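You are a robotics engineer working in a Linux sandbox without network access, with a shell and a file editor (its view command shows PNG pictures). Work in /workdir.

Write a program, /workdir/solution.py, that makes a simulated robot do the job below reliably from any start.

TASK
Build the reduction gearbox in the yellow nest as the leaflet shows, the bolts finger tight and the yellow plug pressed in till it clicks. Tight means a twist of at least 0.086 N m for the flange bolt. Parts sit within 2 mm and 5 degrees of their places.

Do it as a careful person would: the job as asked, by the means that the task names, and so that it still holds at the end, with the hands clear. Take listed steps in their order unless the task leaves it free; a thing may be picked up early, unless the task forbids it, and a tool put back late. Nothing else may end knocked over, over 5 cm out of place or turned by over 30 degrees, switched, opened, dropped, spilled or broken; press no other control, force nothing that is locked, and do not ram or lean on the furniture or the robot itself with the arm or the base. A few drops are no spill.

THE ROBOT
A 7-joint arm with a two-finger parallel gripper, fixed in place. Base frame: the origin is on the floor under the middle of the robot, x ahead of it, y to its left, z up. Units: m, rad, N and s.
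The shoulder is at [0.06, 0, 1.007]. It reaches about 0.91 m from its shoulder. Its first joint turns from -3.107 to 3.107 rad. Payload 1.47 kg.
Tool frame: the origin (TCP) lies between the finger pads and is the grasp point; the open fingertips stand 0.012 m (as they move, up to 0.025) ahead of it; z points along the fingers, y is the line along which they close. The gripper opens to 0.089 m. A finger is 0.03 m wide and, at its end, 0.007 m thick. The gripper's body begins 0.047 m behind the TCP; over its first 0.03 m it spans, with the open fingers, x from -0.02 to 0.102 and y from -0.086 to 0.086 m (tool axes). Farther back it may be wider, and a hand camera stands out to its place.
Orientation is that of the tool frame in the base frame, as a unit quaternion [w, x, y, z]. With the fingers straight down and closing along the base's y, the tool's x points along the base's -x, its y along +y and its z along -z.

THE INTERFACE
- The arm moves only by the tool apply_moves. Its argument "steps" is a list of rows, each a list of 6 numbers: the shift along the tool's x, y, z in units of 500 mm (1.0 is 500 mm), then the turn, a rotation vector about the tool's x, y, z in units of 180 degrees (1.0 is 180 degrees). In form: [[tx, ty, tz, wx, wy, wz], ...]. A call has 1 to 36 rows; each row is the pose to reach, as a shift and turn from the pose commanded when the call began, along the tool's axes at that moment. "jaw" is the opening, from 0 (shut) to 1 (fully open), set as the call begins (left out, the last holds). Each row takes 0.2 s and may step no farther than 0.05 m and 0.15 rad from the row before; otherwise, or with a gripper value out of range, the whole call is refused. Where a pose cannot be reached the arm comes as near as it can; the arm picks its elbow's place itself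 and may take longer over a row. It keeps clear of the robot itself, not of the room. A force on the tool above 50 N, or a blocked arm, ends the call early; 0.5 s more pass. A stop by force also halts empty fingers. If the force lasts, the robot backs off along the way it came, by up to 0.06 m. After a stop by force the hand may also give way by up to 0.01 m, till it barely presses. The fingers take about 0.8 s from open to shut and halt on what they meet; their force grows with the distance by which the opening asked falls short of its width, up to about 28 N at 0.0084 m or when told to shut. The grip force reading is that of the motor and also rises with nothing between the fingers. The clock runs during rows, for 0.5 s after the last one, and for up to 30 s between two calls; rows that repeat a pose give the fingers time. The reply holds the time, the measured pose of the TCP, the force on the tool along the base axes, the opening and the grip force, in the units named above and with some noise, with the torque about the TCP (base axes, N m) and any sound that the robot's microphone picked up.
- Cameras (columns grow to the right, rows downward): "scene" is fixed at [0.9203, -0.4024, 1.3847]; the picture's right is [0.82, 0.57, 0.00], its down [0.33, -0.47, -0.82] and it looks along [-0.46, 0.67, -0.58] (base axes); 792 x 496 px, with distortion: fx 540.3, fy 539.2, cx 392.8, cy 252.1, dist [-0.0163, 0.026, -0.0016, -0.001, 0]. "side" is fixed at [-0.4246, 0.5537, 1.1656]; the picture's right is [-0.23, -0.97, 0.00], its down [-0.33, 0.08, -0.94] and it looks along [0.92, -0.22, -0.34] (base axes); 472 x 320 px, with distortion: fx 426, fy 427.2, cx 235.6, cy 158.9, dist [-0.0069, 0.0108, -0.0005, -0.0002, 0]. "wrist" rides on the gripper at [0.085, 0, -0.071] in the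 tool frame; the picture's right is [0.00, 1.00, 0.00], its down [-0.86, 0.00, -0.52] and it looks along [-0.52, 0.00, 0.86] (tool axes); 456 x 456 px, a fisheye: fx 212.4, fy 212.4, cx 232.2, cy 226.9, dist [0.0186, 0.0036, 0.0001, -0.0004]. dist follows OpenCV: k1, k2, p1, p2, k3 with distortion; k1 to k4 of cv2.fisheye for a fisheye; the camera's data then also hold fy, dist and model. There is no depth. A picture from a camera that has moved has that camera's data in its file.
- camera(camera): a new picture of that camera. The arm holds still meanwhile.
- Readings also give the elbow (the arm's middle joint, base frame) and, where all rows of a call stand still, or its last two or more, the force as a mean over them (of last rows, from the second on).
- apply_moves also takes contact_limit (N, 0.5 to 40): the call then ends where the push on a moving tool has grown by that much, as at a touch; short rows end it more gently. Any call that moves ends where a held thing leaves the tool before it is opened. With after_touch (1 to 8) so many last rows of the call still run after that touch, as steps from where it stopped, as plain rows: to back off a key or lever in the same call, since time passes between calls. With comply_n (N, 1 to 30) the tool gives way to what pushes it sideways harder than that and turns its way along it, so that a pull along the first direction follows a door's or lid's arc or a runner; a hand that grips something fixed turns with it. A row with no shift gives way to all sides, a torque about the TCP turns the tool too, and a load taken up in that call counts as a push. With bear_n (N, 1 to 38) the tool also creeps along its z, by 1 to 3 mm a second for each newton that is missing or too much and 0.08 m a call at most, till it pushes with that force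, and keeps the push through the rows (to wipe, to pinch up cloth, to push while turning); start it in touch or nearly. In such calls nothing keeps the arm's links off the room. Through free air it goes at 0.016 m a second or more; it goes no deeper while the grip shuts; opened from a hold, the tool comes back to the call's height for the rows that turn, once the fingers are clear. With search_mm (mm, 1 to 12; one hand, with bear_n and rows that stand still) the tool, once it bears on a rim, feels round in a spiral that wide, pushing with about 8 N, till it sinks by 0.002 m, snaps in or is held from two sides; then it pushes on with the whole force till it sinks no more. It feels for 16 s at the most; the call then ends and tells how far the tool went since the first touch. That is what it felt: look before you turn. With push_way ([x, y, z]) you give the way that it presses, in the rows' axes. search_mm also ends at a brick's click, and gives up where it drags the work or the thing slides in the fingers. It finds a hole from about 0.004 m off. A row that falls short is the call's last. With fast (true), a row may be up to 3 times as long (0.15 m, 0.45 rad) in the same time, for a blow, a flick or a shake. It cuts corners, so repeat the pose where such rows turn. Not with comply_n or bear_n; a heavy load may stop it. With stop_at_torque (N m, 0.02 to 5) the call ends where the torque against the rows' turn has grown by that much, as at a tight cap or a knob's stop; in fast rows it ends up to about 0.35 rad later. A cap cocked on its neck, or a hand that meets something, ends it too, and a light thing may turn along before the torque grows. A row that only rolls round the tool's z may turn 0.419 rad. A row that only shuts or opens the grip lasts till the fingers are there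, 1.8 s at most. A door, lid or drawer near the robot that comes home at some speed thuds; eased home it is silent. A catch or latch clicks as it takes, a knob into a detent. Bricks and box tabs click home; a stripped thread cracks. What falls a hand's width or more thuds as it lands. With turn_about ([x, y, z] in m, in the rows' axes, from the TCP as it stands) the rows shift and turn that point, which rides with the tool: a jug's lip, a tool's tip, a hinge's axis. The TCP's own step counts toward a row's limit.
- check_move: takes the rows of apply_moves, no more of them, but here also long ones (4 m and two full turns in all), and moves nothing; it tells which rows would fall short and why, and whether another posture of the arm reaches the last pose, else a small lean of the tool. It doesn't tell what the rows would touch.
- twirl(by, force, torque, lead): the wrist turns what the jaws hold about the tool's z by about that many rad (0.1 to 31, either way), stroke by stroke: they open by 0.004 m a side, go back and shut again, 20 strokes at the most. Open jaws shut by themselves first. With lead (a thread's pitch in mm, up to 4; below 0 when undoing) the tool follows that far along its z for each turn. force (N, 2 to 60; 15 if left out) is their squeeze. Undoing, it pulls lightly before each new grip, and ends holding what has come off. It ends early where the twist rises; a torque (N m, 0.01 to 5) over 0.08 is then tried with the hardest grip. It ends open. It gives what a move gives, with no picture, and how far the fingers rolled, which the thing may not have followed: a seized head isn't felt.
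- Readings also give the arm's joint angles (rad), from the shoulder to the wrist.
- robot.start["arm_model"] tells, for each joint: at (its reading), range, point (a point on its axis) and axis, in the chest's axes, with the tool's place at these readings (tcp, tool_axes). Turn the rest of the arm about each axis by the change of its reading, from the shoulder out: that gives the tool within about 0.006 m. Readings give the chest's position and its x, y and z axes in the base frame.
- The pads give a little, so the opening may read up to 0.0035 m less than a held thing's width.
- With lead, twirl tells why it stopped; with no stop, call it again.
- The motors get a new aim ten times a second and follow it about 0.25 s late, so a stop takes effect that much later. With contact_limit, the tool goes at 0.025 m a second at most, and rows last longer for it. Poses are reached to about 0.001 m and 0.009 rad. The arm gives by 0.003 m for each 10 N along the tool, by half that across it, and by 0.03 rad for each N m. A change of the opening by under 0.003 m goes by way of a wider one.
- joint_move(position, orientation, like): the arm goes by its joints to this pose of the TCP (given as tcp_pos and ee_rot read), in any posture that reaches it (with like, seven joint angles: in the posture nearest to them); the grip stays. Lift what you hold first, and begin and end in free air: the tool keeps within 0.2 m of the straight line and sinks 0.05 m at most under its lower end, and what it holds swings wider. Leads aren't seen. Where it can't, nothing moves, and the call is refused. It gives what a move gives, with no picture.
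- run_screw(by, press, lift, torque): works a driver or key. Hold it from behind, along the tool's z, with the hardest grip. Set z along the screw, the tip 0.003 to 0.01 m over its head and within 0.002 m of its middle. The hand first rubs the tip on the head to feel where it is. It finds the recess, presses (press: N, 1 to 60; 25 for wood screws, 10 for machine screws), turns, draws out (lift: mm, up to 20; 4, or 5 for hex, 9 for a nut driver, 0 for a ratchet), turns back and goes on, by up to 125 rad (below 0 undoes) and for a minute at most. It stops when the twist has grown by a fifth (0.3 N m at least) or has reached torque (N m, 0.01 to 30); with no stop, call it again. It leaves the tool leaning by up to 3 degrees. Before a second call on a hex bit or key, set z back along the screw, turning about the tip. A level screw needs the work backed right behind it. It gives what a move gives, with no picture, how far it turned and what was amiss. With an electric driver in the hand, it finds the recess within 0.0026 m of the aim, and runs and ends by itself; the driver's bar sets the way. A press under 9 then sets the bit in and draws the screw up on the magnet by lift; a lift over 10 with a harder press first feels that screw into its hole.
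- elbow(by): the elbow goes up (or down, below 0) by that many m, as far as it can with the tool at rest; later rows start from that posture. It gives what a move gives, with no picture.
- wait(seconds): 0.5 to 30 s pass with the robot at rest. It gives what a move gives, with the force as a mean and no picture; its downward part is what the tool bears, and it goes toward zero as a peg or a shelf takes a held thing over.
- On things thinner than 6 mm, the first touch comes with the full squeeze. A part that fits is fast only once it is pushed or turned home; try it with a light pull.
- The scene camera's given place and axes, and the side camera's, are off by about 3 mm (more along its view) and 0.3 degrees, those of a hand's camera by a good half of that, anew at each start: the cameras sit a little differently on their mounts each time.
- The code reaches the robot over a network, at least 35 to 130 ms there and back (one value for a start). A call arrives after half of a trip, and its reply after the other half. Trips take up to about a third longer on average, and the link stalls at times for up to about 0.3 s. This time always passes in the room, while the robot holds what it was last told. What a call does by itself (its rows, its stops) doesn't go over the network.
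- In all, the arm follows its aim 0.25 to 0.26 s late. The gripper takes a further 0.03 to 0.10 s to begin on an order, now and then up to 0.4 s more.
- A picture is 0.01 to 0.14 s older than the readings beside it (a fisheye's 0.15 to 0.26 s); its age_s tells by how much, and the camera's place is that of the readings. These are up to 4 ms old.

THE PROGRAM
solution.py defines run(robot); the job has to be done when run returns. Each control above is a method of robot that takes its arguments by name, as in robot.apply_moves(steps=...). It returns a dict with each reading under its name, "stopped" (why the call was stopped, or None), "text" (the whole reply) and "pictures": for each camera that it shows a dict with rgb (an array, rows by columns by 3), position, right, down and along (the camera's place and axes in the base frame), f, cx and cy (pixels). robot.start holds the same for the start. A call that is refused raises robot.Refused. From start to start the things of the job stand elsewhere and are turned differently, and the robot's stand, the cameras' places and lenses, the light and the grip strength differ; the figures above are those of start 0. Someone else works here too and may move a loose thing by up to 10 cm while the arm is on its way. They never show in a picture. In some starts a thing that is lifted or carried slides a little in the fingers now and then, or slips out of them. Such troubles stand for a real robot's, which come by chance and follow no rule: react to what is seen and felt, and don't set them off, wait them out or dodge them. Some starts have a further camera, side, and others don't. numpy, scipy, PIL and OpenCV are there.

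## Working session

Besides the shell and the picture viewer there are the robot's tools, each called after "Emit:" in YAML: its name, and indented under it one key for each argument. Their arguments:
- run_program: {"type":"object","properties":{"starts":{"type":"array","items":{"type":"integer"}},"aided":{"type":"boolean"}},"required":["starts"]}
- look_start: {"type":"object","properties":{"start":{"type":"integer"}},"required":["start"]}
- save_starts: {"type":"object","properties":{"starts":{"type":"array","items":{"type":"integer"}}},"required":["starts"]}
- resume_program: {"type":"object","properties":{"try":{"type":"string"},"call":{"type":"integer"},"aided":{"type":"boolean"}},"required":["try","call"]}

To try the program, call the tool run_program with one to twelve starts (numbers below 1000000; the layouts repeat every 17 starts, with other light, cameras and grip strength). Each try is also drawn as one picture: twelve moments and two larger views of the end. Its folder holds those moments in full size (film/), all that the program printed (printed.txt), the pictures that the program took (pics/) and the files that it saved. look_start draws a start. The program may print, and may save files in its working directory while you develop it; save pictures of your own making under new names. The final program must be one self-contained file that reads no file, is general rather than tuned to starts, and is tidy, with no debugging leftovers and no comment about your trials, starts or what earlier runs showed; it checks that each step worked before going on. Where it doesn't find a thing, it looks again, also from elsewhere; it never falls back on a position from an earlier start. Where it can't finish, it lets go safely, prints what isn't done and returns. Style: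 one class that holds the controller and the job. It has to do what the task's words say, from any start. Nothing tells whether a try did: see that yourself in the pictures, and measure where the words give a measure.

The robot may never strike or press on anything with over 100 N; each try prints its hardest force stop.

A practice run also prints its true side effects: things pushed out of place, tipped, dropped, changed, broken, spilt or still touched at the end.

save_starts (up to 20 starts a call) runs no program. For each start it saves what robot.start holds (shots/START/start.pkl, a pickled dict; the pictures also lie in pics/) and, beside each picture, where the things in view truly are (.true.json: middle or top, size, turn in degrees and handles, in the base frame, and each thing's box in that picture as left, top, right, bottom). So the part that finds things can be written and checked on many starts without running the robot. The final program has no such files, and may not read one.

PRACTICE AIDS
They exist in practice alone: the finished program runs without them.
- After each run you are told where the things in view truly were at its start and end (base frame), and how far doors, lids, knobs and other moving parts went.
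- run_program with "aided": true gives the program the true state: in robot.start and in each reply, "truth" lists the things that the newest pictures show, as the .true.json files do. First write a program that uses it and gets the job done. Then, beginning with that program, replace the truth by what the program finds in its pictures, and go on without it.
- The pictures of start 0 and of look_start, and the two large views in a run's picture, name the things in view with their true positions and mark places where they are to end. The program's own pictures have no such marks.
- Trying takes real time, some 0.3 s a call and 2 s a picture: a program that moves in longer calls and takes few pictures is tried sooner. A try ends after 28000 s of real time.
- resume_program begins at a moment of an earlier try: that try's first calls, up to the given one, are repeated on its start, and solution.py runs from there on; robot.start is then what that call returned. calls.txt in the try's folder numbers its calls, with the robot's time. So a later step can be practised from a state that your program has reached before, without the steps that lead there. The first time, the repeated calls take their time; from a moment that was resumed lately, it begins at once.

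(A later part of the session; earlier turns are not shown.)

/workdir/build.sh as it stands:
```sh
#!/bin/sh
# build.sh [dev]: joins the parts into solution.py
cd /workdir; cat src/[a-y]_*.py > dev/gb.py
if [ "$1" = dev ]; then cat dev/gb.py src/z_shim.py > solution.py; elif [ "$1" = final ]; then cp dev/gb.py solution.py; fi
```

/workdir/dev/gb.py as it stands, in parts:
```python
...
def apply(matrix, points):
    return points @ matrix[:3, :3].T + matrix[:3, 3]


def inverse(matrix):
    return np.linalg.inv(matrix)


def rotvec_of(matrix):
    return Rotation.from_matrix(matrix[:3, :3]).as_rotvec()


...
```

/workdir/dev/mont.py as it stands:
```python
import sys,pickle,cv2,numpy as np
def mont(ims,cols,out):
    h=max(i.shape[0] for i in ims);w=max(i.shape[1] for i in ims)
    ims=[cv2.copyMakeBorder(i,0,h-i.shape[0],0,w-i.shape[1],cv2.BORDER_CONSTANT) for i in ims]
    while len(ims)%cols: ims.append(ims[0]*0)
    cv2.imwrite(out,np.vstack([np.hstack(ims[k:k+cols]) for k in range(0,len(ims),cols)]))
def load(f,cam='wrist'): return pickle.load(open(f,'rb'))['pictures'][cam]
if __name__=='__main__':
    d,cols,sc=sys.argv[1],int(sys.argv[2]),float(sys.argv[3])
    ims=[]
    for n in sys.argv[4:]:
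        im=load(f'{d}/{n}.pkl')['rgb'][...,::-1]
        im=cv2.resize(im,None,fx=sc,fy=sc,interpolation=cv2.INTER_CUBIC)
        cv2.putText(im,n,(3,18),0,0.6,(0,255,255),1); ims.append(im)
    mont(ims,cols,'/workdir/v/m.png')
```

```bash
cd /workdir && cat dev/ds.py && cat dev/ex.py && cat dev/lib.py && cat solution.py | head -150
```

```text
import sys,pickle,json,glob,time,os; sys.path.insert(0,'/workdir/dev')
from gb import *
from mont import mont
np.set_printoptions(suppress=True,precision=2,linewidth=170)
def truths(i):
    T={}
    for f in glob.glob(f'/workdir/shots/{i}/pics/*.true.json'):
        for t in json.load(open(f))['things']: T[(t['name'],tuple(t['centre']))]=t
    return list(T.values())
def tool_of(tcp,q):
    M=np.eye(4); M[:3,:3]=Rotation.from_quat([*q[1:],q[0]]).as_matrix(); M[:3,3]=np.array(tcp)*1e3; return M
def survey(i,fresh=False):
    S=pickle.load(open(f'/workdir/data/survey{i}.pkl','rb'))['views']; rays=fisheye_rays(S[0]); f=f'/workdir/data/cal{i}.pkl'
    if fresh or not os.path.exists(f):
        F=find_nest(pickle.load(open(f'/workdir/shots/{i}/start.pkl','rb'))['pictures']['scene'])
        V=[make_view(p,inverse(F)@tool_of(p['tcp'],p['quat']),OPEN,CAMERA_MOUNT,rays) for p in S]
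        t=time.time(); d,m,n=calibrate(V,CAMERA_MOUNT); F=F@d; e=inverse(CAMERA_MOUNT)@m
        print(i,'n',n,'shift',d[:3,3],'frame',F[:3,3],np.degrees(rotvec_of(F)[2]).round(2),'mount',e[:3,3],rotvec_of(e)*1e3,round(time.time()-t,1))
        pickle.dump((F,m),open(f,'wb'))
    F,m=pickle.load(open(f,'rb'))
    return F,m,[make_view(p,inverse(F)@tool_of(p['tcp'],p['quat']),OPEN,m,rays) for p in S]
def lab(im,s): cv2.putText(im,s,(3,16),0,0.5,(0,255,255),1); return im
def bgr(v): return np.ascontiguousarray(v.lens['rgb'][...,::-1])
if __name__=='__main__':
    print(CAMERA_MOUNT)
    for i in range(17): F,m,V=survey(i,True)
    im=bgr(V[5]); im[V[5].mask==0]//=2; im[V[5].mask==0,2]+=60
    mont([im,cv2.cvtColor((np.hypot(V[5].edges[...,0],V[5].edges[...,1])*255).astype(np.uint8),cv2.COLOR_GRAY2BGR)],2,'v/m.png')
NAMES={'lower reducer case':'case','reducer cover':'cover','sealed ball bearing':'bearing','splined input shaft':'input shaft','short layshaft':'layshaft','plain drive shaft':'drive shaft','reducer gear':'gear','brass spacer tube':'spacer','black dowel':'dowel'}
def true_things(T,F):
    out=[]
    for t in T:
        k=NAMES.get(t['name'])
        if not k: continue
        c=apply(inverse(F),np.array(t['centre'])*1e3); yaw=np.radians(t['yaw'])-rotvec_of(F)[2]
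        P=turned(c,yaw if k in CASTINGS else 0)@pose((0,0,-length_of(k)/2))
        th=part(k,P); th.true_tilt=t.get('tilt',0); th.c=c; out.append(th)
    return out
def crop(v,c,things=(),half=50,size=300,occ=()):
    """zoomed crop round point c with outlines"""
    u,w=project(v,np.array([c])); d=np.linalg.norm(c-v.pose[:3,3]); h=half*212/d; s=size/2/h
    A=np.array([[s,0,size/2-s*u[0]],[0,s,size/2-s*w[0]]],np.float32); im=cv2.warpAffine(bgr(v),A,(size,size),flags=cv2.INTER_CUBIC)
    for k,th in enumerate(things):
        p,_=outline(v,th,occ)
        if len(p):
            for a,b in zip(*project(v,p)): cv2.circle(im,(int((s*a+A[0,2])*8),int((s*b+A[1,2])*8)),6,[(0,0,255),(255,255,0),(255,0,255)][k%3],-1,cv2.LINE_AA,3)
    return im
import sys,time; sys.path.insert(0,'/workdir/dev')
from lib import *
np.set_printoptions(suppress=True,precision=3,linewidth=170)
MODEL=pickle.load(open('/workdir/shots/6/start.pkl','rb'))['arm_model']
def fk(q):
    m=MODEL;R=np.eye(3);t=np.zeros(3);ax=[];pt=[]
    for a,p,d in zip(np.array(m['axis']),np.array(m['point']),np.array(q)-m['at']):
        ax.append(R@a);pt.append(R@p+t)
        r=Rot.from_rotvec(a/np.linalg.norm(a)*d).as_matrix(); t=t+R@(p-r@p); R=R@r
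    return R@m['tcp']+t+[0,0,1.007],R@np.array(m['tool_axes']).T,np.array(ax),np.array(pt)+[0,0,1.007]
def ik(p,R):
    az=azim(p-0.15*R[:,2]); q=np.array([az,0.4,0,1.6,0,1.1,wrap(az-yaw_of(R)+np.pi)]); k=[0,1,3,4,5,6]
    for _ in range(40):
        P,Q,ax,pt=fk(q); e=np.r_[p-P,0.3*Rot.from_matrix(R@Q.T).as_rotvec()]
        if np.linalg.norm(e)<3e-4: break
        J=np.c_[np.cross(ax,P-pt),0.3*ax].T[:,k]
        d=np.linalg.solve(J.T@J+1e-4*np.eye(6),J.T@e); q[k]+=d*min(1,0.4/abs(d).max())
    q[6]=wrap(q[6]); return q,np.linalg.norm(e)
def tip(w): return 0.012+np.sqrt(.055**2-(.035465-(.089-w)/2)**2)-.042039
class X(Arm):
    def jm(s,p,R):
        q,e=ik(np.array(p),R); s.last=s.r.joint_move(position=list(map(float,p)),orientation=list(map(float,Rq(R))),like=list(map(float,q)))
        s.cp=np.array(p,float);s.cR=R; return q
    def jaw(s,w,n=1): s.last=s.r.apply_moves(steps=[[0]*6]*n,jaw=float(np.clip(w/0.089,0,1))); return s.last
    def raw(s,n=1,**kw):
        s.last=s.r.apply_moves(steps=[[0]*6]*n,**kw); s.sync(); return s.last
    def tx(s): print('   ',s.last['text'].replace('\n',' | ')[:700])
    def extra(s):
        keys=('clock','tcp_pos','ee_rot','wrist_force','ft_torque','width','gripper_force','joint angles','elbow','chest','mean force')
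        return ' | '.join(l for l in s.last['text'].split('\n') if not l.startswith(keys))
    def say(s,tag=''):
        l=s.last; e=Rot.from_matrix(s.R@s.cR.T).as_rotvec()
        print(tag,'t%.1f'%l['clock'],'p',(s.p*1e3).round(1),'e',((s.p-s.cp)*1e3).round(1),(e*1e3).round(0),'F',l['wrist_force'],'w%.1f'%(l['width']*1e3),'g',l['gripper_force'],s.extra())
    def snap(s,name,cam='wrist'):
        r=s.r.camera(camera=cam); r['pictures'][cam]['tcp']=s.p; r['pictures'][cam]['R']=s.R; pickle.dump(r,open(name+'.pkl','wb'))
NEST=np.array([.37346,.33069]); NY=np.radians(-45)
def W(u,v,z,o=NEST,y=NY): return np.array([o[0]+u*np.cos(y)-v*np.sin(y),o[1]+u*np.sin(y)+v*np.cos(y),z])
def head(p,yaw,period=np.pi):
    """heading closest to the natural one"""
    nat=azim(p)+np.pi; return nat+(yaw-nat+period/2)%period-period/2
def pick(a,P,ztip,d,yaw=None,op=None,name='',clear=.87):
    """returns the offset of the part's axis in the tool frame"""
    g=np.array([P[0],P[1],ztip+tip(d)]); R=down(head(g,yaw) if yaw is not None else azim(g)+np.pi)
    if a.cp[2]<clear-.001: a.go([*a.cp[:2],clear])
    a.jm([*g[:2],max(clear,g[2]+.03)],R)
    a.go(g+[0,0,.02],jaw=(op or d+.016)/.089)
    a.go(g,step=.01,hold=3); 
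    a.jaw(0); a.say(name+' shut'); off=a.R.T@(np.array([P[0],P[1],a.p[2]])-a.p); off[1]=0
    dz=a.p[2]-g[2]
    a.go([*g[:2],max(clear,g[2]+.08)],hold=3); print('   wt',a.last.get('mean force'),'w',a.last['width']); a.snap(name+'_hand')
    return off,dz
def over(a,T,z,yaw,off,name='',clear=.87):
    R=down(head(T,yaw) if yaw is not None else azim(T)+np.pi); t=np.array([T[0],T[1],z])-R@off
    a.jm([*t[:2],max(clear,z+.02)],R); a.go(t,hold=4); a.say(name+' over'); a.snap(name+'_over'); return t
def boxes(w):
    t=tip(w);h=w/2
    B=[(-.016,.016,h,h+.0075,t),(-.009,.009,h,h+.0145,t-.008),(-.014,.014,h-.004,h+.018,t-.041),(-.013,.013,h,h+.03,t-.05),(-.008,.008,h,h+.042,t-.058),(-.008,.008,0,h+.052,t-.064),
       (-.024,.032,0,.053,-.046),(-.04,.04,0,.053,-.075),(-.059,0,0,.018,-.081),(.073,.111,0,.016,-.065),(0,.1,0,.008,-.085)]
    return np.array(B)
def clearance(p,R,w,O):
    L=(O[:,:3]-p)@R; B=boxes(w); x,y,z=L[:,:1],abs(L[:,1:2]),L[:,2:]
    d=np.sqrt(np.maximum(np.maximum(B[:,0]-x,x-B[:,1]),0)**2+np.maximum(np.maximum(B[:,2]-y,y-B[:,3]),0)**2+np.maximum(z-B[:,4],0)**2)
    return (d.min(1)-O[:,3]).min()
def col(x,y,z0,z1,r):
    a=np.arange(12)*np.pi/6
    return np.array([[x+r*np.cos(b),y+r*np.sin(b),z,0.001] for z in np.r_[np.arange(z1,z0,-.006)] for b in a])
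S6=dict(b0=(.253,.254,.73,.742,.014),b1=(.539,-.043,.73,.742,.014),b2=(.699,.043,.73,.742,.014),b3=(.482,.063,.73,.742,.014),b4=(.533,.313,.73,.742,.014),b5=(.447,.023,.73,.742,.014),
  inp=(.546,.024,.73,.818,.008),lay=(.471,.318,.742,.799,.012),drv=(.611,.120,.74,.828,.008),g0=(-.005,.541,.73,.742,.025),g1=(.067,.613,.73,.742,.025),sp=(.351,.158,.73,.748,.0105),
  d0=(.388,.179,.73,.752,.006),d1=(.459,.104,.73,.752,.006),t0=(.3445,.243,.73,.802,.009),t1=(.556,.268,.73,.802,.009),t2=(.606,-.034,.73,.802,.009),plug=(.327,.4743,.73,.744,.0125))
def obst(S,skip):
    u,v=np.meshgrid(np.arange(-.2,.22,.01),np.arange(0,.27,.01))
    L=np.array([[*W(a,.143+b*.577,.73+b),0.003] for a,b in zip(u.ravel(),v.ravel())])
    return np.vstack([col(*v) for k,v in S.items() if k not in skip]+[L])
def bestyaw(g,w,O):
    nat=azim(g)+np.pi; c=[(min(clearance(g,down(nat+d),w,O),.012)-.001*abs(d),nat+d) for d in np.arange(-2.6,2.61,.1)]
    s,y=max(c); return y,s
def pick2(a,S,name,gone,ztip,d,op=None,clear=.88,yaw=None):
    P=S[name]; g=np.array([P[0],P[1],ztip+tip(d)]); op=op or d+.014
    y,s=bestyaw(g,op,obst(S,gone+[name])); R=down(y if yaw is None else yaw); gone.append(name)
    if a.cp[2]<clear-.001: a.go([*a.cp[:2],clear])
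    a.jm([*g[:2],max(clear,g[2]+.03)],R); a.jaw(op)
    a.go(g+[0,0,.02]); a.go(g,step=.01,hold=3)
    a.jaw(0); off=a.R.T@(np.array([P[0],P[1],a.p[2]])-a.p); off[1]=0
    below=a.p[2]-P[2]; w=a.last['width']
    a.go([*g[:2],max(clear,g[2]+.07)],hold=3); print(name,'clear %.0f'%(s*1e3),'wt',a.last['mean force'][2],'w',w,a.last['width'],a.last['stopped'] or ''); a.snap(name+'_hand')
    return off,below
def put(a,name,T,zmouth,depth,yaw,off,below,clear=.88,lim=5):
    """foot 4 mm over the mouth, then down by contact"""
    R=down(head(T,yaw)); t=np.array([T[0],T[1],zmouth+.004+below])-R@off
    a.jm([*t[:2],max(clear,t[2]+.02)],R)
    if a.last['stopped']: print('JM',a.last['stopped']); raise SystemExit
    a.go(t,hold=4); e=a.p-t; a.snap(name+'_over')
    a.go(t-[0,0,.004+depth],step=.005,hold=2,contact_limit=lim)
    print('   e',(e*1e3).round(1),'->',((a.p-t)[:2]*1e3).round(1),'foot %.1f'%((a.p[2]-below-.742)*1e3),'F',a.last['wrist_force'],'STOP' if a.last['stopped'] else '')
    return t
def bear(a,below,n=8,rows=5,**kw):
    p=a.p; a.raw(rows,bear_n=n,**kw); print('   bear',n,'foot %.1f'%((a.p[2]-below-.742)*1e3),'moved',((a.p-p)*1e3).round(1),'F',a.last['wrist_force'],'w',a.last['width'],a.extra().split('|',1)[1:] )
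def leave(a,name,w,z=.88):
    a.jaw(w); a.go([*a.cp[:2],max(z,a.cp[2]+.04)],hold=3); a.snap(name+'_after')
def things(r):
    T=r.get('truth'); return T if isinstance(T,list) else T['things']
def near(a,P,word,say=None):
    r=a.r.camera(camera='wrist'); T=[t for t in things(r) if word in t['name']]
    t=min(T,key=lambda t:np.linalg.norm(np.array(t['centre'][:len(P)])-P))
    if say: print('   ',say,t['centre'],'tilt',t.get('tilt'),'yaw',t['yaw'])
    return t
def press(a,T,z,yaw,n=15,name='press'):
    a.jaw(0); R=a.cR if yaw is None else down(head(T,yaw))
    a.go([*T[:2],z+.008+tip(0)],R,hold=2); a.go([*T[:2],z-.004+tip(0)],step=.003,contact_limit=6); print('   touch tip %.1f'%((a.p[2]-tip(0)-.742)*1e3))
    bear(a,tip(0),n,8); a.go([*T[:2],.87],jaw=1,hold=3)
def seat(a,bl,foot,n=8):
    bear(a,bl,n)
    for k in range(2):
        if a.p[2]-bl-.742>foot+.0025:
            t=a.last['clock']; bear(a,bl,n+2,3,search_mm=3); print('      search took',round(a.last['clock']-t,1))
import numpy as np, cv2, pickle, json
from scipy.spatial.transform import Rotation as Rot
def rays(p, uv):
    uv=np.asarray(uv,float).reshape(-1,1,2)
    K=np.array([[p['f'],0,p['cx']],[0,p.get('fy',p['f']),p['cy']],[0,0,1]])
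    if p['model']=='fisheye': n=cv2.fisheye.undistortPoints(uv,K,np.array(p['dist'],float))
    else: n=cv2.undistortPoints(uv,K,np.array(p['dist'],float))
    n=n.reshape(-1,2)
    d=n[:,:1]*np.array(p['right'])+n[:,1:]*np.array(p['down'])+np.array(p['along'])
    return d/np.linalg.norm(d,axis=1,keepdims=True)
def onplane(p,uv,z):
    d=rays(p,uv); o=np.array(p['position'])
    return o+d*((z-o[2])/d[:,2:])
def proj(p,X):
    X=np.asarray(X,float); c=(X-np.array(p['position']))@np.array([p['right'],p['down'],p['along']]).T
    x,y,z=c[...,0],c[...,1],c[...,2]; k=p['dist']
    if p['model']=='fisheye':
        r=np.hypot(x,y)+1e-12; t=np.arctan2(r,z); t2=t*t
        s=t*(1+t2*(k[0]+t2*(k[1]+t2*(k[2]+t2*k[3]))))/r; a,b=x*s,y*s
    else:
        a,b=x/z,y/z; r2=a*a+b*b; g=1+r2*(k[0]+r2*(k[1]+r2*k[4]))
        a,b=a*g+2*k[2]*a*b+k[3]*(r2+2*a*a), b*g+k[2]*(r2+2*b*b)+2*k[3]*a*b
    return np.stack([a*p['f']+p['cx'],b*p.get('fy',p['f'])+p['cy']],-1)
def tri(ps,uvs):
    A=np.zeros((3,3));b=np.zeros(3)
    for p,uv in zip(ps,uvs):
        d=rays(p,uv)[0];M=np.eye(3)-np.outer(d,d);A+=M;b+=M@np.array(p['position'])
    return np.linalg.solve(A,b)
def qR(q): return Rot.from_quat([q[1],q[2],q[3],q[0]]).as_matrix()
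def Rq(R):
    q=Rot.from_matrix(R).as_quat(); return [q[3],q[0],q[1],q[2]]
def down(yaw,pitch=0):
    """fingers down; yaw = heading of -x tool (the way the camera looks); pitch tilts fingers toward heading"""
    return Rot.from_euler('z',yaw).as_matrix()@Rot.from_euler('y',-pitch).as_matrix()@np.diag([-1.,1,-1])

CAM=np.array([0.085,0,-0.071])
class Arm:
    def __init__(s,robot):
        s.r=robot; s.last=robot.start; s.sync()
    def sync(s): s.cp=s.p; s.cR=s.R
    @property
    def p(s): return np.array(s.last['tcp_pos'])
    @property
    def R(s): return qR(s.last['ee_rot'])
    @property
    def F(s): return np.array(s.last['wrist_force'])
    def path(s,pts,step=0.045,hold=0,rstep=0.14,**kw):
        poses=[];p0,R0=s.cp,s.cR
        for p,R in pts:
            p=np.array(p,float); R=R0 if R is None else R
            w=Rot.from_matrix(R0.T@R).as_rotvec()
            n=max(1,int(np.ceil(max(np.linalg.norm(p-p0)/step,np.linalg.norm(w)/rstep))))
            poses+=[(p0+(p-p0)*i/n,R0@Rot.from_rotvec(w*i/n).as_matrix()) for i in range(1,n+1)]
            p0,R0=p,R
        poses+=[poses[-1]]*hold
        while poses:
            m=0
            while m<min(36,len(poses)) and Rot.from_matrix(s.cR.T@poses[m][1]).magnitude()<3.0: m+=1
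            c,poses=poses[:m],poses[m:]
            rows=[list(s.cR.T@(p-s.cp)/0.5)+list(Rot.from_matrix(s.cR.T@R).as_rotvec()/np.pi) for p,R in c]
            s.last=s.r.apply_moves(steps=rows,**kw)
            s.cp,s.cR=c[-1]
            if s.last['stopped']: s.sync(); break
        return s.last
    def go(s,p,R=None,**kw): return s.path([(p,R)],**kw)
    def pic(s,cam='wrist',name=None):
        r=s.r.camera(camera=cam); p=r['pictures'][cam]
        if 'tcp_pos' in r: s.last=r
        if name: pickle.dump(r,open(name+'.pkl','wb'))
        return p
    def say(s,tag=''):
        l=s.last
        e=Rot.from_matrix(s.R@s.cR.T).as_rotvec()
        print(tag,'t',l['clock'],'p',l['tcp_pos'],'err',((s.p-s.cp)*1e3).round(1),(e*1e3).round(0),'F',l['wrist_force'],'w',l['width'],'g',l['gripper_force'],l['stopped'] or '')
SH=np.array([0.06,0,1.007])
def reach(p,R):
    z=R[:,2]; d=np.array(p)-0.2468*z-SH; h=d@z; rho=np.linalg.norm(d-h*z)
    return np.hypot(rho-0.076,h)
def azim(p): return np.arctan2(p[1]-SH[1],p[0]-SH[0])
def wrap(a): return (a+np.pi)%(2*np.pi)-np.pi
def yaw_of(R): return np.arctan2(-R[0,1],R[1,1])
def travel(a,p,R,up=0.93,hold=3,**kw):
    p=np.array(p,float); p0=a.cp.copy(); R0=a.cR
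    y0=azim(p0)+np.pi+wrap(yaw_of(R0)-azim(p0)-np.pi); y1=azim(p)+np.pi+wrap(yaw_of(R)-azim(p)-np.pi)
    t0=Rot.from_matrix(Rot.from_euler('z',-y0).as_matrix()@R0@np.diag([-1.,1,-1])).as_rotvec()
    t1=Rot.from_matrix(Rot.from_euler('z',-y1).as_matrix()@R@np.diag([-1.,1,-1])).as_rotvec()
    A=np.array([*p0[:2],max(up,p0[2])]);B=np.array([*p[:2],max(up,p[2])])
    n=max(1,int(np.ceil(max(np.linalg.norm(B-A)/0.044,np.hypot(abs(y1-y0),np.linalg.norm(t1-t0))/0.135))))
    pts=[(A,R0)] if A[2]>p0[2] else []
    for i in range(1,n+1):
        f=i/n; pts.append((A+(B-A)*f,Rot.from_euler('z',y0+(y1-y0)*f).as_matrix()@Rot.from_rotvec(t0+(t1-t0)*f).as_matrix()@np.diag([-1.,1,-1])))
    if B[2]>p[2]: pts.append((p,R))
    r=a.path(pts,hold=hold,**kw)
    if np.linalg.norm(a.p-a.cp)>0.006: print('SHORT',r['text']); a.sync()
    return r
def truth(r,name): return [t for t in r['truth'] if name in t['name']] if isinstance(r['truth'],list) else [t for t in r['truth']['things'] if name in t['name']]
import sys; sys.path.insert(0,'/workdir/dev')
from ex import *
import os; here=os.getcwd(); os.chdir('/workdir')
import t9; f,_=t9.cal(6); os.chdir(here)
def run(robot):
    a=X(robot); N=.742; S=S6; gone=[]
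    S.update(t0=(.3438,.2443,.73,.801,.009),t1=(.5594,.2697,.73,.801,.009),t2=(.602,-.0352,.73,.801,.009))
    def view(P,x0,m,z=1.0):
        a.go([*a.cp[:2],.94]); R=down(azim(P)+np.pi); a.jm(np.r_[P[:2],z]-R@CAM,R); a.raw(4); p=f(robot.camera(camera='wrist')['pictures']['wrist'])
        x,sg,_=t9.fit(m,x0,[p],cam=np.zeros(9),verbose=False); print('pose',x[:2]*1e3,np.degrees(x[2])); return x
    co=np.array([.08997,.41327]); cy=np.radians(-57.92)
    g=W(.018,.0077,0.730+.010+tip(.0835),co,cy); h=head(g,cy); R=down(h)
    a.jm(g+[0,0,.12],R); near(a,co,'case','case'); a.go(g+[0,0,.03]); a.go(g,step=.01,hold=2); a.jaw(0); a.go(g+[0,0,.1])
    t=W(.018,.0077,g[2]+.012); a.jm(t+[0,0,.09],down(h-cy+NY)); a.go(t+[0,0,.024],hold=3)
    a.go(t-[0,0,.003],step=.005,contact_limit=6); bear(a,g[2]-.73); a.jaw(1); a.go(t+[0,0,.1],hold=3)
    x=view(NEST,[*NEST,NY],lambda x:t9.casem(x,.768),.96); C=lambda u,v:W(u,v,0,x[:2],x[2])
    for n,(u,v),hd in (('d0',(.018,.04),NY-np.pi/2),('d1',(-.03,-.036),NY-np.pi/2)):
        off,bl=pick2(a,S,n,gone,.742,.012)
        put(a,n,C(u,v),N+.026,.014,hd,off,bl,clear=.88); seat(a,bl,.014); leave(a,n,.018,.88)
    co=np.array([.17269,.52287]); cy=np.radians(-47.69)
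    g=W(.012,0,0.730+.026+tip(.067),co,cy); h=head(g,cy); R=down(h)
    a.jm(g+[0,0,.13],R); near(a,co,'cover','cover'); a.go(g+[0,0,.04],jaw=1); a.go(g,step=.01,hold=2); a.jaw(0)
    off=a.R.T@(np.r_[co,a.p[2]]-a.p); bl=a.p[2]-.73; a.go(g+[0,0,.12],hold=4); off[1]=0
    put(a,'cov',C(0,0),N+.036,.012,h-cy+x[2],off,bl,clear=.9); seat(a,bl,.026); leave(a,'cov',.089,.93)
    S.update(asm=(.374,.332,N,N+.08,.035),asm2=(.4,.304,N,N+.08,.035),asm3=(.335,.37,N,N+.08,.025))
    for n,(u,v) in (('t2',(-.07,0)),('t1',(.068,.03)),('t0',(.068,-.03))):
        x=view(NEST,x,lambda x:t9.covm(x,.822)); T=C(u,v)
        off,bl=pick2(a,S,n,gone,.7938,.013,clear=.93)
        put(a,n,T,N+.08,.06,NY-np.pi/2,off,bl,clear=.95); bear(a,bl,5)
        if a.p[2]-bl-N>.03: seat(a,bl,.026,5)
        for k in range(3):
            a.last=robot.twirl(by=31,lead=1.25,torque=0.15,force=15); a.sync(); a.say('twirl'); print('   foot %.1f'%((a.p[2]-bl-N)*1e3))
            if 'twist' in a.last['text']: break
        leave(a,n,.03,.92)
    print(a.last.keys())
    x=view(NEST,x,lambda x:t9.covm(x,.822)); T=C(0,0)
    off,bl=pick2(a,S,'plug',gone,.738,.025,clear=.9)
    put(a,'plug',T,N+.08,.008,NY,off,bl,clear=.92); bear(a,bl,8); bear(a,bl,15); leave(a,'plug',.032,.9)
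    a.jaw(0); a.go([*T[:2],N+.10+tip(0)],hold=2); a.go([*T[:2],N+.08+tip(0)],step=.003,contact_limit=5); print('touch %.1f'%((a.p[2]-tip(0)-N)*1e3))
    for n in (10,20,28,36): bear(a,tip(0),n,8)
    leave(a,'end',0,.92)
```

```bash
cd /workdir && ls runs && cat dev/t27.py && cat dev/all27.sh && python3 - <<'E'
import pickle,numpy as np
np.set_printoptions(precision=1,suppress=True)
for i in range(17):
    f=pickle.load(open(f'data/found{i}.pkl','rb'))
    print(i,' '.join(f"{k[:5]}({p[0,3]:.0f},{p[1,3]:.0f},{p[2,3]:.0f}{',L' if p[2,2]<0.9 else ''})" for k,p in f))
E
```

```text
002_start0
003_start0
004_start10
004_start12
004_start15
005_start0
006_start0
006_start1
006_start2
006_start3
006_start4
006_start5
006_start6
006_start7
006_start8
007_start10
007_start11
007_start12
007_start13
007_start14
007_start15
007_start16
007_start9
009_start6
010_start6
011_start6
012_start6
013_start6
014_start6
015_start6
016_start6
017_start6
from ds import *
import gb
def dbg(spot,s,r): print('   ',spot[:2],'%.2f'%s,' | '.join('%s t%.0f %.0f c%.2f e%.2f'%(t.kind,np.degrees(t.tilt),t.score,t.colour,t.edges) for t in r))
if os.environ.get('D'): gb.DEBUG=dbg
for i in map(int,sys.argv[1:]):
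    F,m,V=survey(i); t=time.time(); st=find_leaflet(V)
    for v in V: add_cues(v,st,[])
    t1=time.time(); found=detect(V,[],COUNTS); t2=time.time()
    pickle.dump([(f.kind,f.pose) for f in found],open(f'data/found{i}.pkl','wb'))
    errs=[];bad=[]
    for th in true_things(truths(i),F):
        c=[f for f in found if f.kind==th.kind]
        f=min(c,key=lambda f:np.linalg.norm(f.centre-th.c),default=None)
        e=None if f is None else f.centre-th.c
        if f is None or np.linalg.norm(e)>3.5 or abs(np.degrees(f.tilt)-th.true_tilt)>20 or (th.kind in CASTINGS and abs(rotvec_of(inverse(th.pose)@f.pose)[2])>.03): bad.append((th.kind,th.c,th.true_tilt,e))
        elif th.kind not in CASTINGS: errs.append(np.linalg.norm(e[:2]))
    miss={k:COUNTS[k]-sum(f.kind==k for f in found) for k in COUNTS}
    print(i,st[:2],'t %.1f %.1f'%(t1-t,t2-t1),'err mean %.2f max %.2f'%(np.mean(errs),max(errs)),'min c %.2f e %.2f s %.0f'%(min(f.colour for f in found),min(merit(f) for f in found),min(f.score for f in found)),'missing',{k:v for k,v in miss.items() if v},'bad',bad,[(f.kind,round(np.degrees(f.tilt))) for f in found if f.tilt>.1],flush=True)
cd /workdir; ./build.sh; OMP_NUM_THREADS=1 python3 dev/t27.py 0 1 2 3 4 5 6 7 8 > /tmp/a.txt 2>&1 &  OMP_NUM_THREADS=1 python3 dev/t27.py 9 10 11 12 13 14 15 16 > /tmp/b.txt 2>&1; wait; cat /tmp/a.txt /tmp/b.txt
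0 case(-228,-117,0) cover(-164,47,0) beari(189,-130,0) beari(303,-143,0) beari(-55,-110,0) beari(58,-185,0) beari(105,-104,0) beari(126,81,0) gear(-369,84,0) gear(-373,-78,0) space(-275,43,0) dowel(275,73,0) dowel(85,85,0) plug(224,-80,0) bolt(328,-87,0) bolt(380,-81,0) bolt(207,80,0) laysh(378,-123,0) input(-17,-13,12) drive(317,19,10)
1 case(-156,-130,-0) cover(-235,43,0) beari(-19,-134,0) beari(100,-142,0) beari(392,-136,0) beari(217,-168,0) beari(92,93,0) beari(167,-111,0) gear(-324,-86,0) gear(-382,142,0) space(-126,32,0) dowel(-0,-5,12) dowel(326,-155,0) plug(249,79,0) bolt(255,122,0) bolt(322,-78,0) bolt(-33,81,0) laysh(271,-147,0) input(68,-63,12) drive(317,19,10)
2 case(-244,-101,0) cover(-259,26,-0) beari(36,-161,0) beari(-22,-127,0) beari(415,-132,0) beari(269,-125,0) beari(286,109,0) beari(274,184,0) gear(-296,153,0) gear(-399,6,0) space(54,-102,0) dowel(13,-59,12) dowel(328,-57,0) plug(127,-94,0) bolt(67,87,0) bolt(408,-55,0) bolt(-98,77,0) laysh(364,-134,0) input(252,-64,0) drive(317,19,10)
3 case(-218,-136,0) cover(-246,49,0) beari(70,-127,0) beari(258,-141,0) beari(331,-105,0) beari(-97,-162,0) beari(145,-150,0) beari(275,108,0) gear(-380,-15,0) gear(-380,-159,0) space(-10,-137,0) dowel(41,26,12) dowel(-19,102,0) plug(-44,-88,0) bolt(392,-153,0) bolt(89,81,0) bolt(338,-185,0) laysh(368,86,0) input(-168,-33,0) drive(317,19,10)
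4 case(-135,-108,0) cover(-288,179,0) beari(23,-159,0) beari(415,24,0) beari(403,87,0) beari(99,-87,0) beari(291,242,0) beari(-67,102,0) gear(-341,-71,0) gear(-387,137,0) space(84,-180,0) dowel(214,-114,0) dowel(138,119,0) plug(155,-122,0) bolt(312,-132,0) bolt(410,-65,0) bolt(412,-119,0) laysh(281,-173,0) input(50,68,12) drive(317,19,10)
5 case(-238,-107,0) cover(-249,24,0) beari(-26,-126,0) beari(-84,-145,0) beari(123,-155,0) beari(266,-129,0) beari(190,82,0) beari(396,-114,0) gear(-372,-127,0) gear(-383,-15,0) space(217,-166,0) dowel(48,35,12) dowel(340,102,0) plug(-57,96,0) bolt(187,-126,0) bolt(141,-100,0) bolt(312,-104,0) laysh(24,105,0) input(-38,-34,12) drive(317,19,10)
6 case(-259,-142,0) cover(-278,-6,0) beari(-31,-139,0) beari(433,28,0) beari(266,-113,0) beari(269,-165,0) beari(381,-148,0) beari(126,100,0) gear(-416,-17,0) gear(-416,-119,0) space(106,-138,0) dowel(221,-100,0) dowel(117,-97,0) plug(-134,69,0) bolt(174,89,0) bolt(420,-97,0) bolt(40,-82,0) laysh(78,60,12) input(339,-95,0) drive(317,19,10)
7 case(-256,-121,0) cover(-205,42,0) beari(392,-86,0) beari(267,83,0) beari(331,-177,0) beari(63,105,0) beari(321,190,0) beari(-8,102,0) gear(-397,-73,0) gear(-391,-165,0) space(-380,34,0) dowel(162,97,0) dowel(11,-50,12) plug(-44,-92,0) bolt(204,-127,0) bolt(398,-137,0) bolt(113,-140,0) laysh(55,-121,0) input(301,-122,0) drive(317,19,10)
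8 case(-264,-133,0) cover(-239,74,0) beari(359,-75,0) beari(177,85,0) beari(421,-155,0) beari(12,-88,0) beari(193,-132,0) beari(328,121,0) gear(-424,-109,0) gear(-367,171,0) space(-395,98,0) dowel(380,-136,0) dowel(-84,-175,0) plug(301,-103,0) bolt(259,-91,0) bolt(112,58,0) bolt(278,46,0) laysh(181,-135,12) input(60,-34,12) drive(317,19,10)
9 case(-397,-27,0) cover(-243,11,0) beari(249,94,0) beari(390,-93,0) beari(363,-172,0) beari(210,-147,0) beari(-123,46,0) beari(353,136,0) gear(-166,-112,0) gear(-308,108,0) space(38,-99,0) dowel(99,-94,0) dowel(319,-173,0) plug(78,-176,0) bolt(403,141,0) bolt(414,-45,0) bolt(117,-26,0) laysh(309,-126,0) input(-37,28,12) drive(317,19,10)
10 case(-207,-51,0) cover(-49,-135,0) beari(392,-89,0) beari(99,-133,0) beari(125,83,0) beari(153,-117,0) beari(356,84,0) beari(277,174,0) gear(-274,76,0) gear(-330,-67,0) space(-263,-172,0) dowel(127,-67,6,L) dowel(393,-45,0) plug(-31,99,0) bolt(263,89,0) bolt(184,-165,0) bolt(74,-88,0) laysh(186,-95,12,L) input(276,-62,0) drive(317,19,10)
11 case(-248,-118,-0) cover(-199,32,0) beari(-91,-89,0) beari(76,-132,0) beari(289,104,0) beari(269,173,0) beari(262,-183,0) beari(-22,87,0) gear(-338,31,0) gear(-340,129,0) space(-134,-170,0) dowel(359,-131,0) dowel(273,51,0) plug(153,-119,0) bolt(323,-187,0) bolt(226,102,0) bolt(117,-64,0) laysh(279,-125,0) input(341,204,0) drive(317,19,10)
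12 case(-233,-119,0) cover(-305,177,0) beari(-18,-175,0) beari(-5,-107,0) beari(358,-162,0) beari(320,-91,0) beari(422,-71,0) beari(112,96,0) gear(-287,31,0) gear(-390,-165,0) space(75,-133,0) dowel(157,-192,0) dowel(-3,111,0) plug(-133,62,0) bolt(308,115,0) bolt(275,195,0) bolt(131,-85,0) laysh(28,-121,12,L) input(-91,-152,0) drive(317,19,10)
13 case(-195,-135,0) cover(-217,39,0) beari(411,-58,0) beari(7,-155,0) beari(380,89,0) beari(245,170,0) beari(136,-168,0) beari(220,-166,0) gear(-336,-57,0) gear(-343,162,0) space(-41,-154,0) dowel(245,-114,0) dowel(-18,-59,12) plug(-95,91,0) bolt(292,-83,0) bolt(319,-152,0) bolt(83,91,0) laysh(-19,90,0) input(189,-101,0) drive(317,19,10)
14 case(-256,-108,0) cover(-263,64,0) beari(-14,-167,0) beari(368,-92,0) beari(-134,37,0) beari(348,136,0) beari(70,86,0) beari(163,105,0) gear(-393,139,0) gear(-409,-131,0) space(38,-133,0) dowel(-17,-40,12) dowel(219,-71,0) plug(79,-184,0) bolt(134,-133,0) bolt(178,-144,0) bolt(217,97,0) laysh(290,-151,0) input(276,-93,0) drive(317,19,10)
15 case(-206,-88,0) cover(-324,212,0) beari(63,-119,0) beari(212,90,0) beari(-160,15,0) beari(427,-84,0) beari(224,-119,0) beari(123,-35,0) gear(-345,67,0) gear(-407,-31,0) space(128,-132,0) dowel(363,-89,0) dowel(-50,89,6,L) plug(36,107,0) bolt(272,-81,0) bolt(130,-91,0) bolt(312,-151,0) laysh(-12,-21,12) input(398,-49,12,L) drive(317,19,10)
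16 case(-230,-95,-0) cover(-231,47,0) beari(-14,-139,0) beari(103,-113,0) beari(-86,-153,0) beari(43,-109,0) beari(194,92,0) beari(134,69,0) gear(-372,-0,0) gear(-381,-114,0) space(55,-153,0) dowel(57,-35,12) dowel(40,81,0) plug(-87,-93,0) bolt(428,-13,0) bolt(281,-155,0) bolt(-16,-97,0) laysh(319,-125,0) input(257,160,0) drive(317,19,10)
```

```bash
cd /workdir && cat > dev/t33.py <<'E'
from ds import *
for i in range(17):
    F,m=pickle.load(open(f'data/cal{i}.pkl','rb')); f=pickle.load(open(f'data/found{i}.pkl','rb'))
    S=apply(inverse(F),np.array([60,0,1007.])); st=pickle.load(open(f'shots/{i}/start.pkl','rb'))
    t=apply(inverse(F),np.array(st['tcp_pos'])*1e3)
    d=[(k[:5],int(np.hypot(*(p[:2,3]-S[:2])))) for k,p in f]
    print(i,'S',S.round(0),'tcp',t.round(0),'yaw %.0f'%np.degrees(rotvec_of(F)[2]),'far',[x for x in d if x[1]>640],'near',[x for x in d if x[1]<290], 'side' in st['pictures'])
st=pickle.load(open('shots/0/start.pkl','rb')); print(st['arm_model']); print(st['text'])
E
python3 dev/t33.py
```

```text
0 S [ -87. -606.  277.] tcp [-265. -311.  285.] yaw -45 far [('cover', 657), ('beari', 719), ('gear', 744), ('space', 675), ('dowel', 769), ('dowel', 711), ('bolt', 664), ('bolt', 702), ('bolt', 745), ('laysh', 670), ('drive', 743)] near [] True
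1 S [  63. -506.  277.] tcp [ 298. -178.  278.] yaw -45 far [('gear', 785), ('bolt', 656)] near [] True
2 S [  13. -556.  277.] tcp [ 246. -225.  294.] yaw -45 far [('cover', 641), ('beari', 718), ('beari', 784), ('gear', 772), ('gear', 696), ('bolt', 645), ('bolt', 642), ('drive', 650)] near [] True
3 S [ 113. -606.  277.] tcp [ 156. -121.  264.] yaw -45 far [('cover', 746), ('beari', 731), ('gear', 769), ('gear', 665), ('dowel', 719), ('bolt', 686), ('laysh', 736), ('drive', 656)] near [] True
4 S [ 112. -456.  277.] tcp [-214.  -58.  340.] yaw -45 far [('cover', 750), ('beari', 719), ('gear', 774)] near [('space', 276)] True
5 S [  63. -506.  277.] tcp [-199. -110.  344.] yaw -45 far [('gear', 662), ('dowel', 667)] near [] True
6 S [  12. -456.  277.] tcp [ 39. -11. 262.] yaw -45 far [] near [] True
7 S [  12. -555.  277.] tcp [146. -94. 257.] yaw -45 far [('beari', 687), ('beari', 661), ('beari', 806), ('beari', 657), ('space', 708), ('dowel', 669), ('drive', 650)] near [] True
8 S [  63. -506.  277.] tcp [ 142. -183.  348.] yaw -45 far [('cover', 653), ('beari', 680), ('gear', 801), ('space', 757)] near [] True
9 S [  70. -438.  277.] tcp [-32. -78. 287.] yaw -90 far [('gear', 663), ('bolt', 667)] near [('plug', 262)] True
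10 S [  62. -506.  277.] tcp [-235. -115.  275.] yaw -45 far [('beari', 658), ('beari', 712), ('gear', 672)] near [] True
11 S [ 170. -438.  277.] tcp [419. -25. 268.] yaw -90 far [('gear', 691), ('gear', 762), ('input', 664)] near [('beari', 270)] True
12 S [  63. -456.  277.] tcp [-130. -108.  258.] yaw -45 far [('cover', 731), ('bolt', 683)] near [('dowel', 280)] True
13 S [ -38. -506.  277.] tcp [ 35. -71. 328.] yaw -45 far [('beari', 726), ('beari', 732), ('gear', 734)] near [] True
14 S [  62. -455.  277.] tcp [-76. -66. 335.] yaw -45 far [('beari', 656), ('gear', 749)] near [('plug', 271)] True
15 S [ 112. -456.  277.] tcp [-240.  -83.  248.] yaw -45 far [('cover', 797), ('gear', 694), ('gear', 670)] near [] True
16 S [ -37. -506.  277.] tcp [-207. -137.  261.] yaw -45 far [('bolt', 677), ('input', 727)] near [] True
{'at': [1.33745, -0.45483, -0.00942, 2.33839, -0.00436, 1.25786, -1.81095], 'range': [[-3.05433, 3.05433], [-2.02458, 2.05949], [-3.05433, 3.05433], [-0.05236, 3.15905], [-3.05433, 3.05433], [-1.65806, 3.10669], [-3.05433, 3.05433]], 'point': [[0.06, 0.0, 0.0], [0.06, 0.0, 0.0], [0.0302, -0.1252, 0.2632], [0.0416, -0.0794, 0.2863], [0.1252, 0.2601, 0.2546], [0.1252, 0.2601, 0.2546], [0.1433, 0.334, 0.1576]], 'axis': [[0.0, 0.0, 1.0], [-0.9729, 0.2312, 0.0], [-0.1016, -0.4274, 0.8984], [-0.9709, 0.2394, 0.0041], [0.2265, 0.9241, -0.3078], [-0.9713, 0.2381, -0.0001], [0.0001, 0.0, -1.0]], 'slides': [False, False, False, False, False, False, False], 'tcp': [0.1433, 0.334, 0.0078], 'tool_axes': [[-1.0, 0.0002, -0.0001], [0.0002, 1.0, 0.0], [0.0001, 0.0, -1.0]]}
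clock: 0.0
tcp_pos: [0.1433, 0.3339, 1.0148]
ee_rot: [0.0, 0.0, 1.0, 0.0]
wrist_force: [0.0, 0.0, 0.1]
ft_torque: [0.02, 0.02, -0.01]
width: 0.089
gripper_force: 0.0
joint angles: [1.337, -0.456, -0.009, 2.339, -0.005, 1.258, -1.812]
elbow: [0.0431, -0.0776, 1.2952]
chest position: [0.0001, -0.0, 1.007]
chest axes: [[1.0, -0.0002, 0.0], [0.0002, 1.0, 0.0], [0.0, 0.0, 1.0]]
```

View /workdir/start0/pics/000_scene.png

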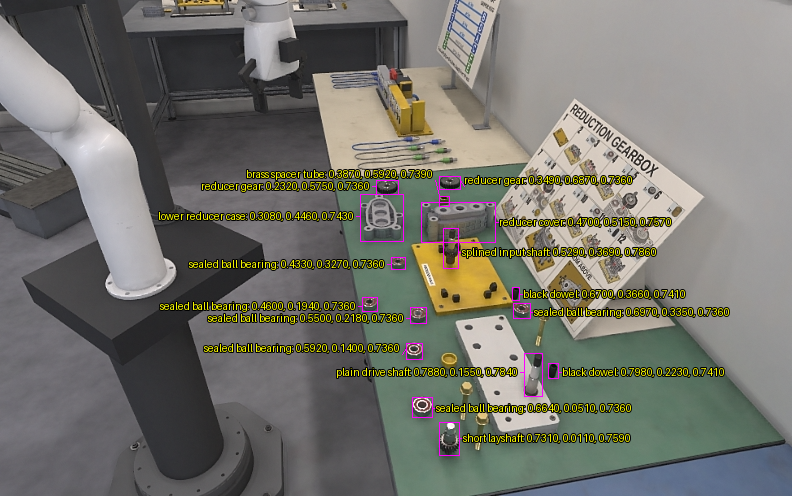

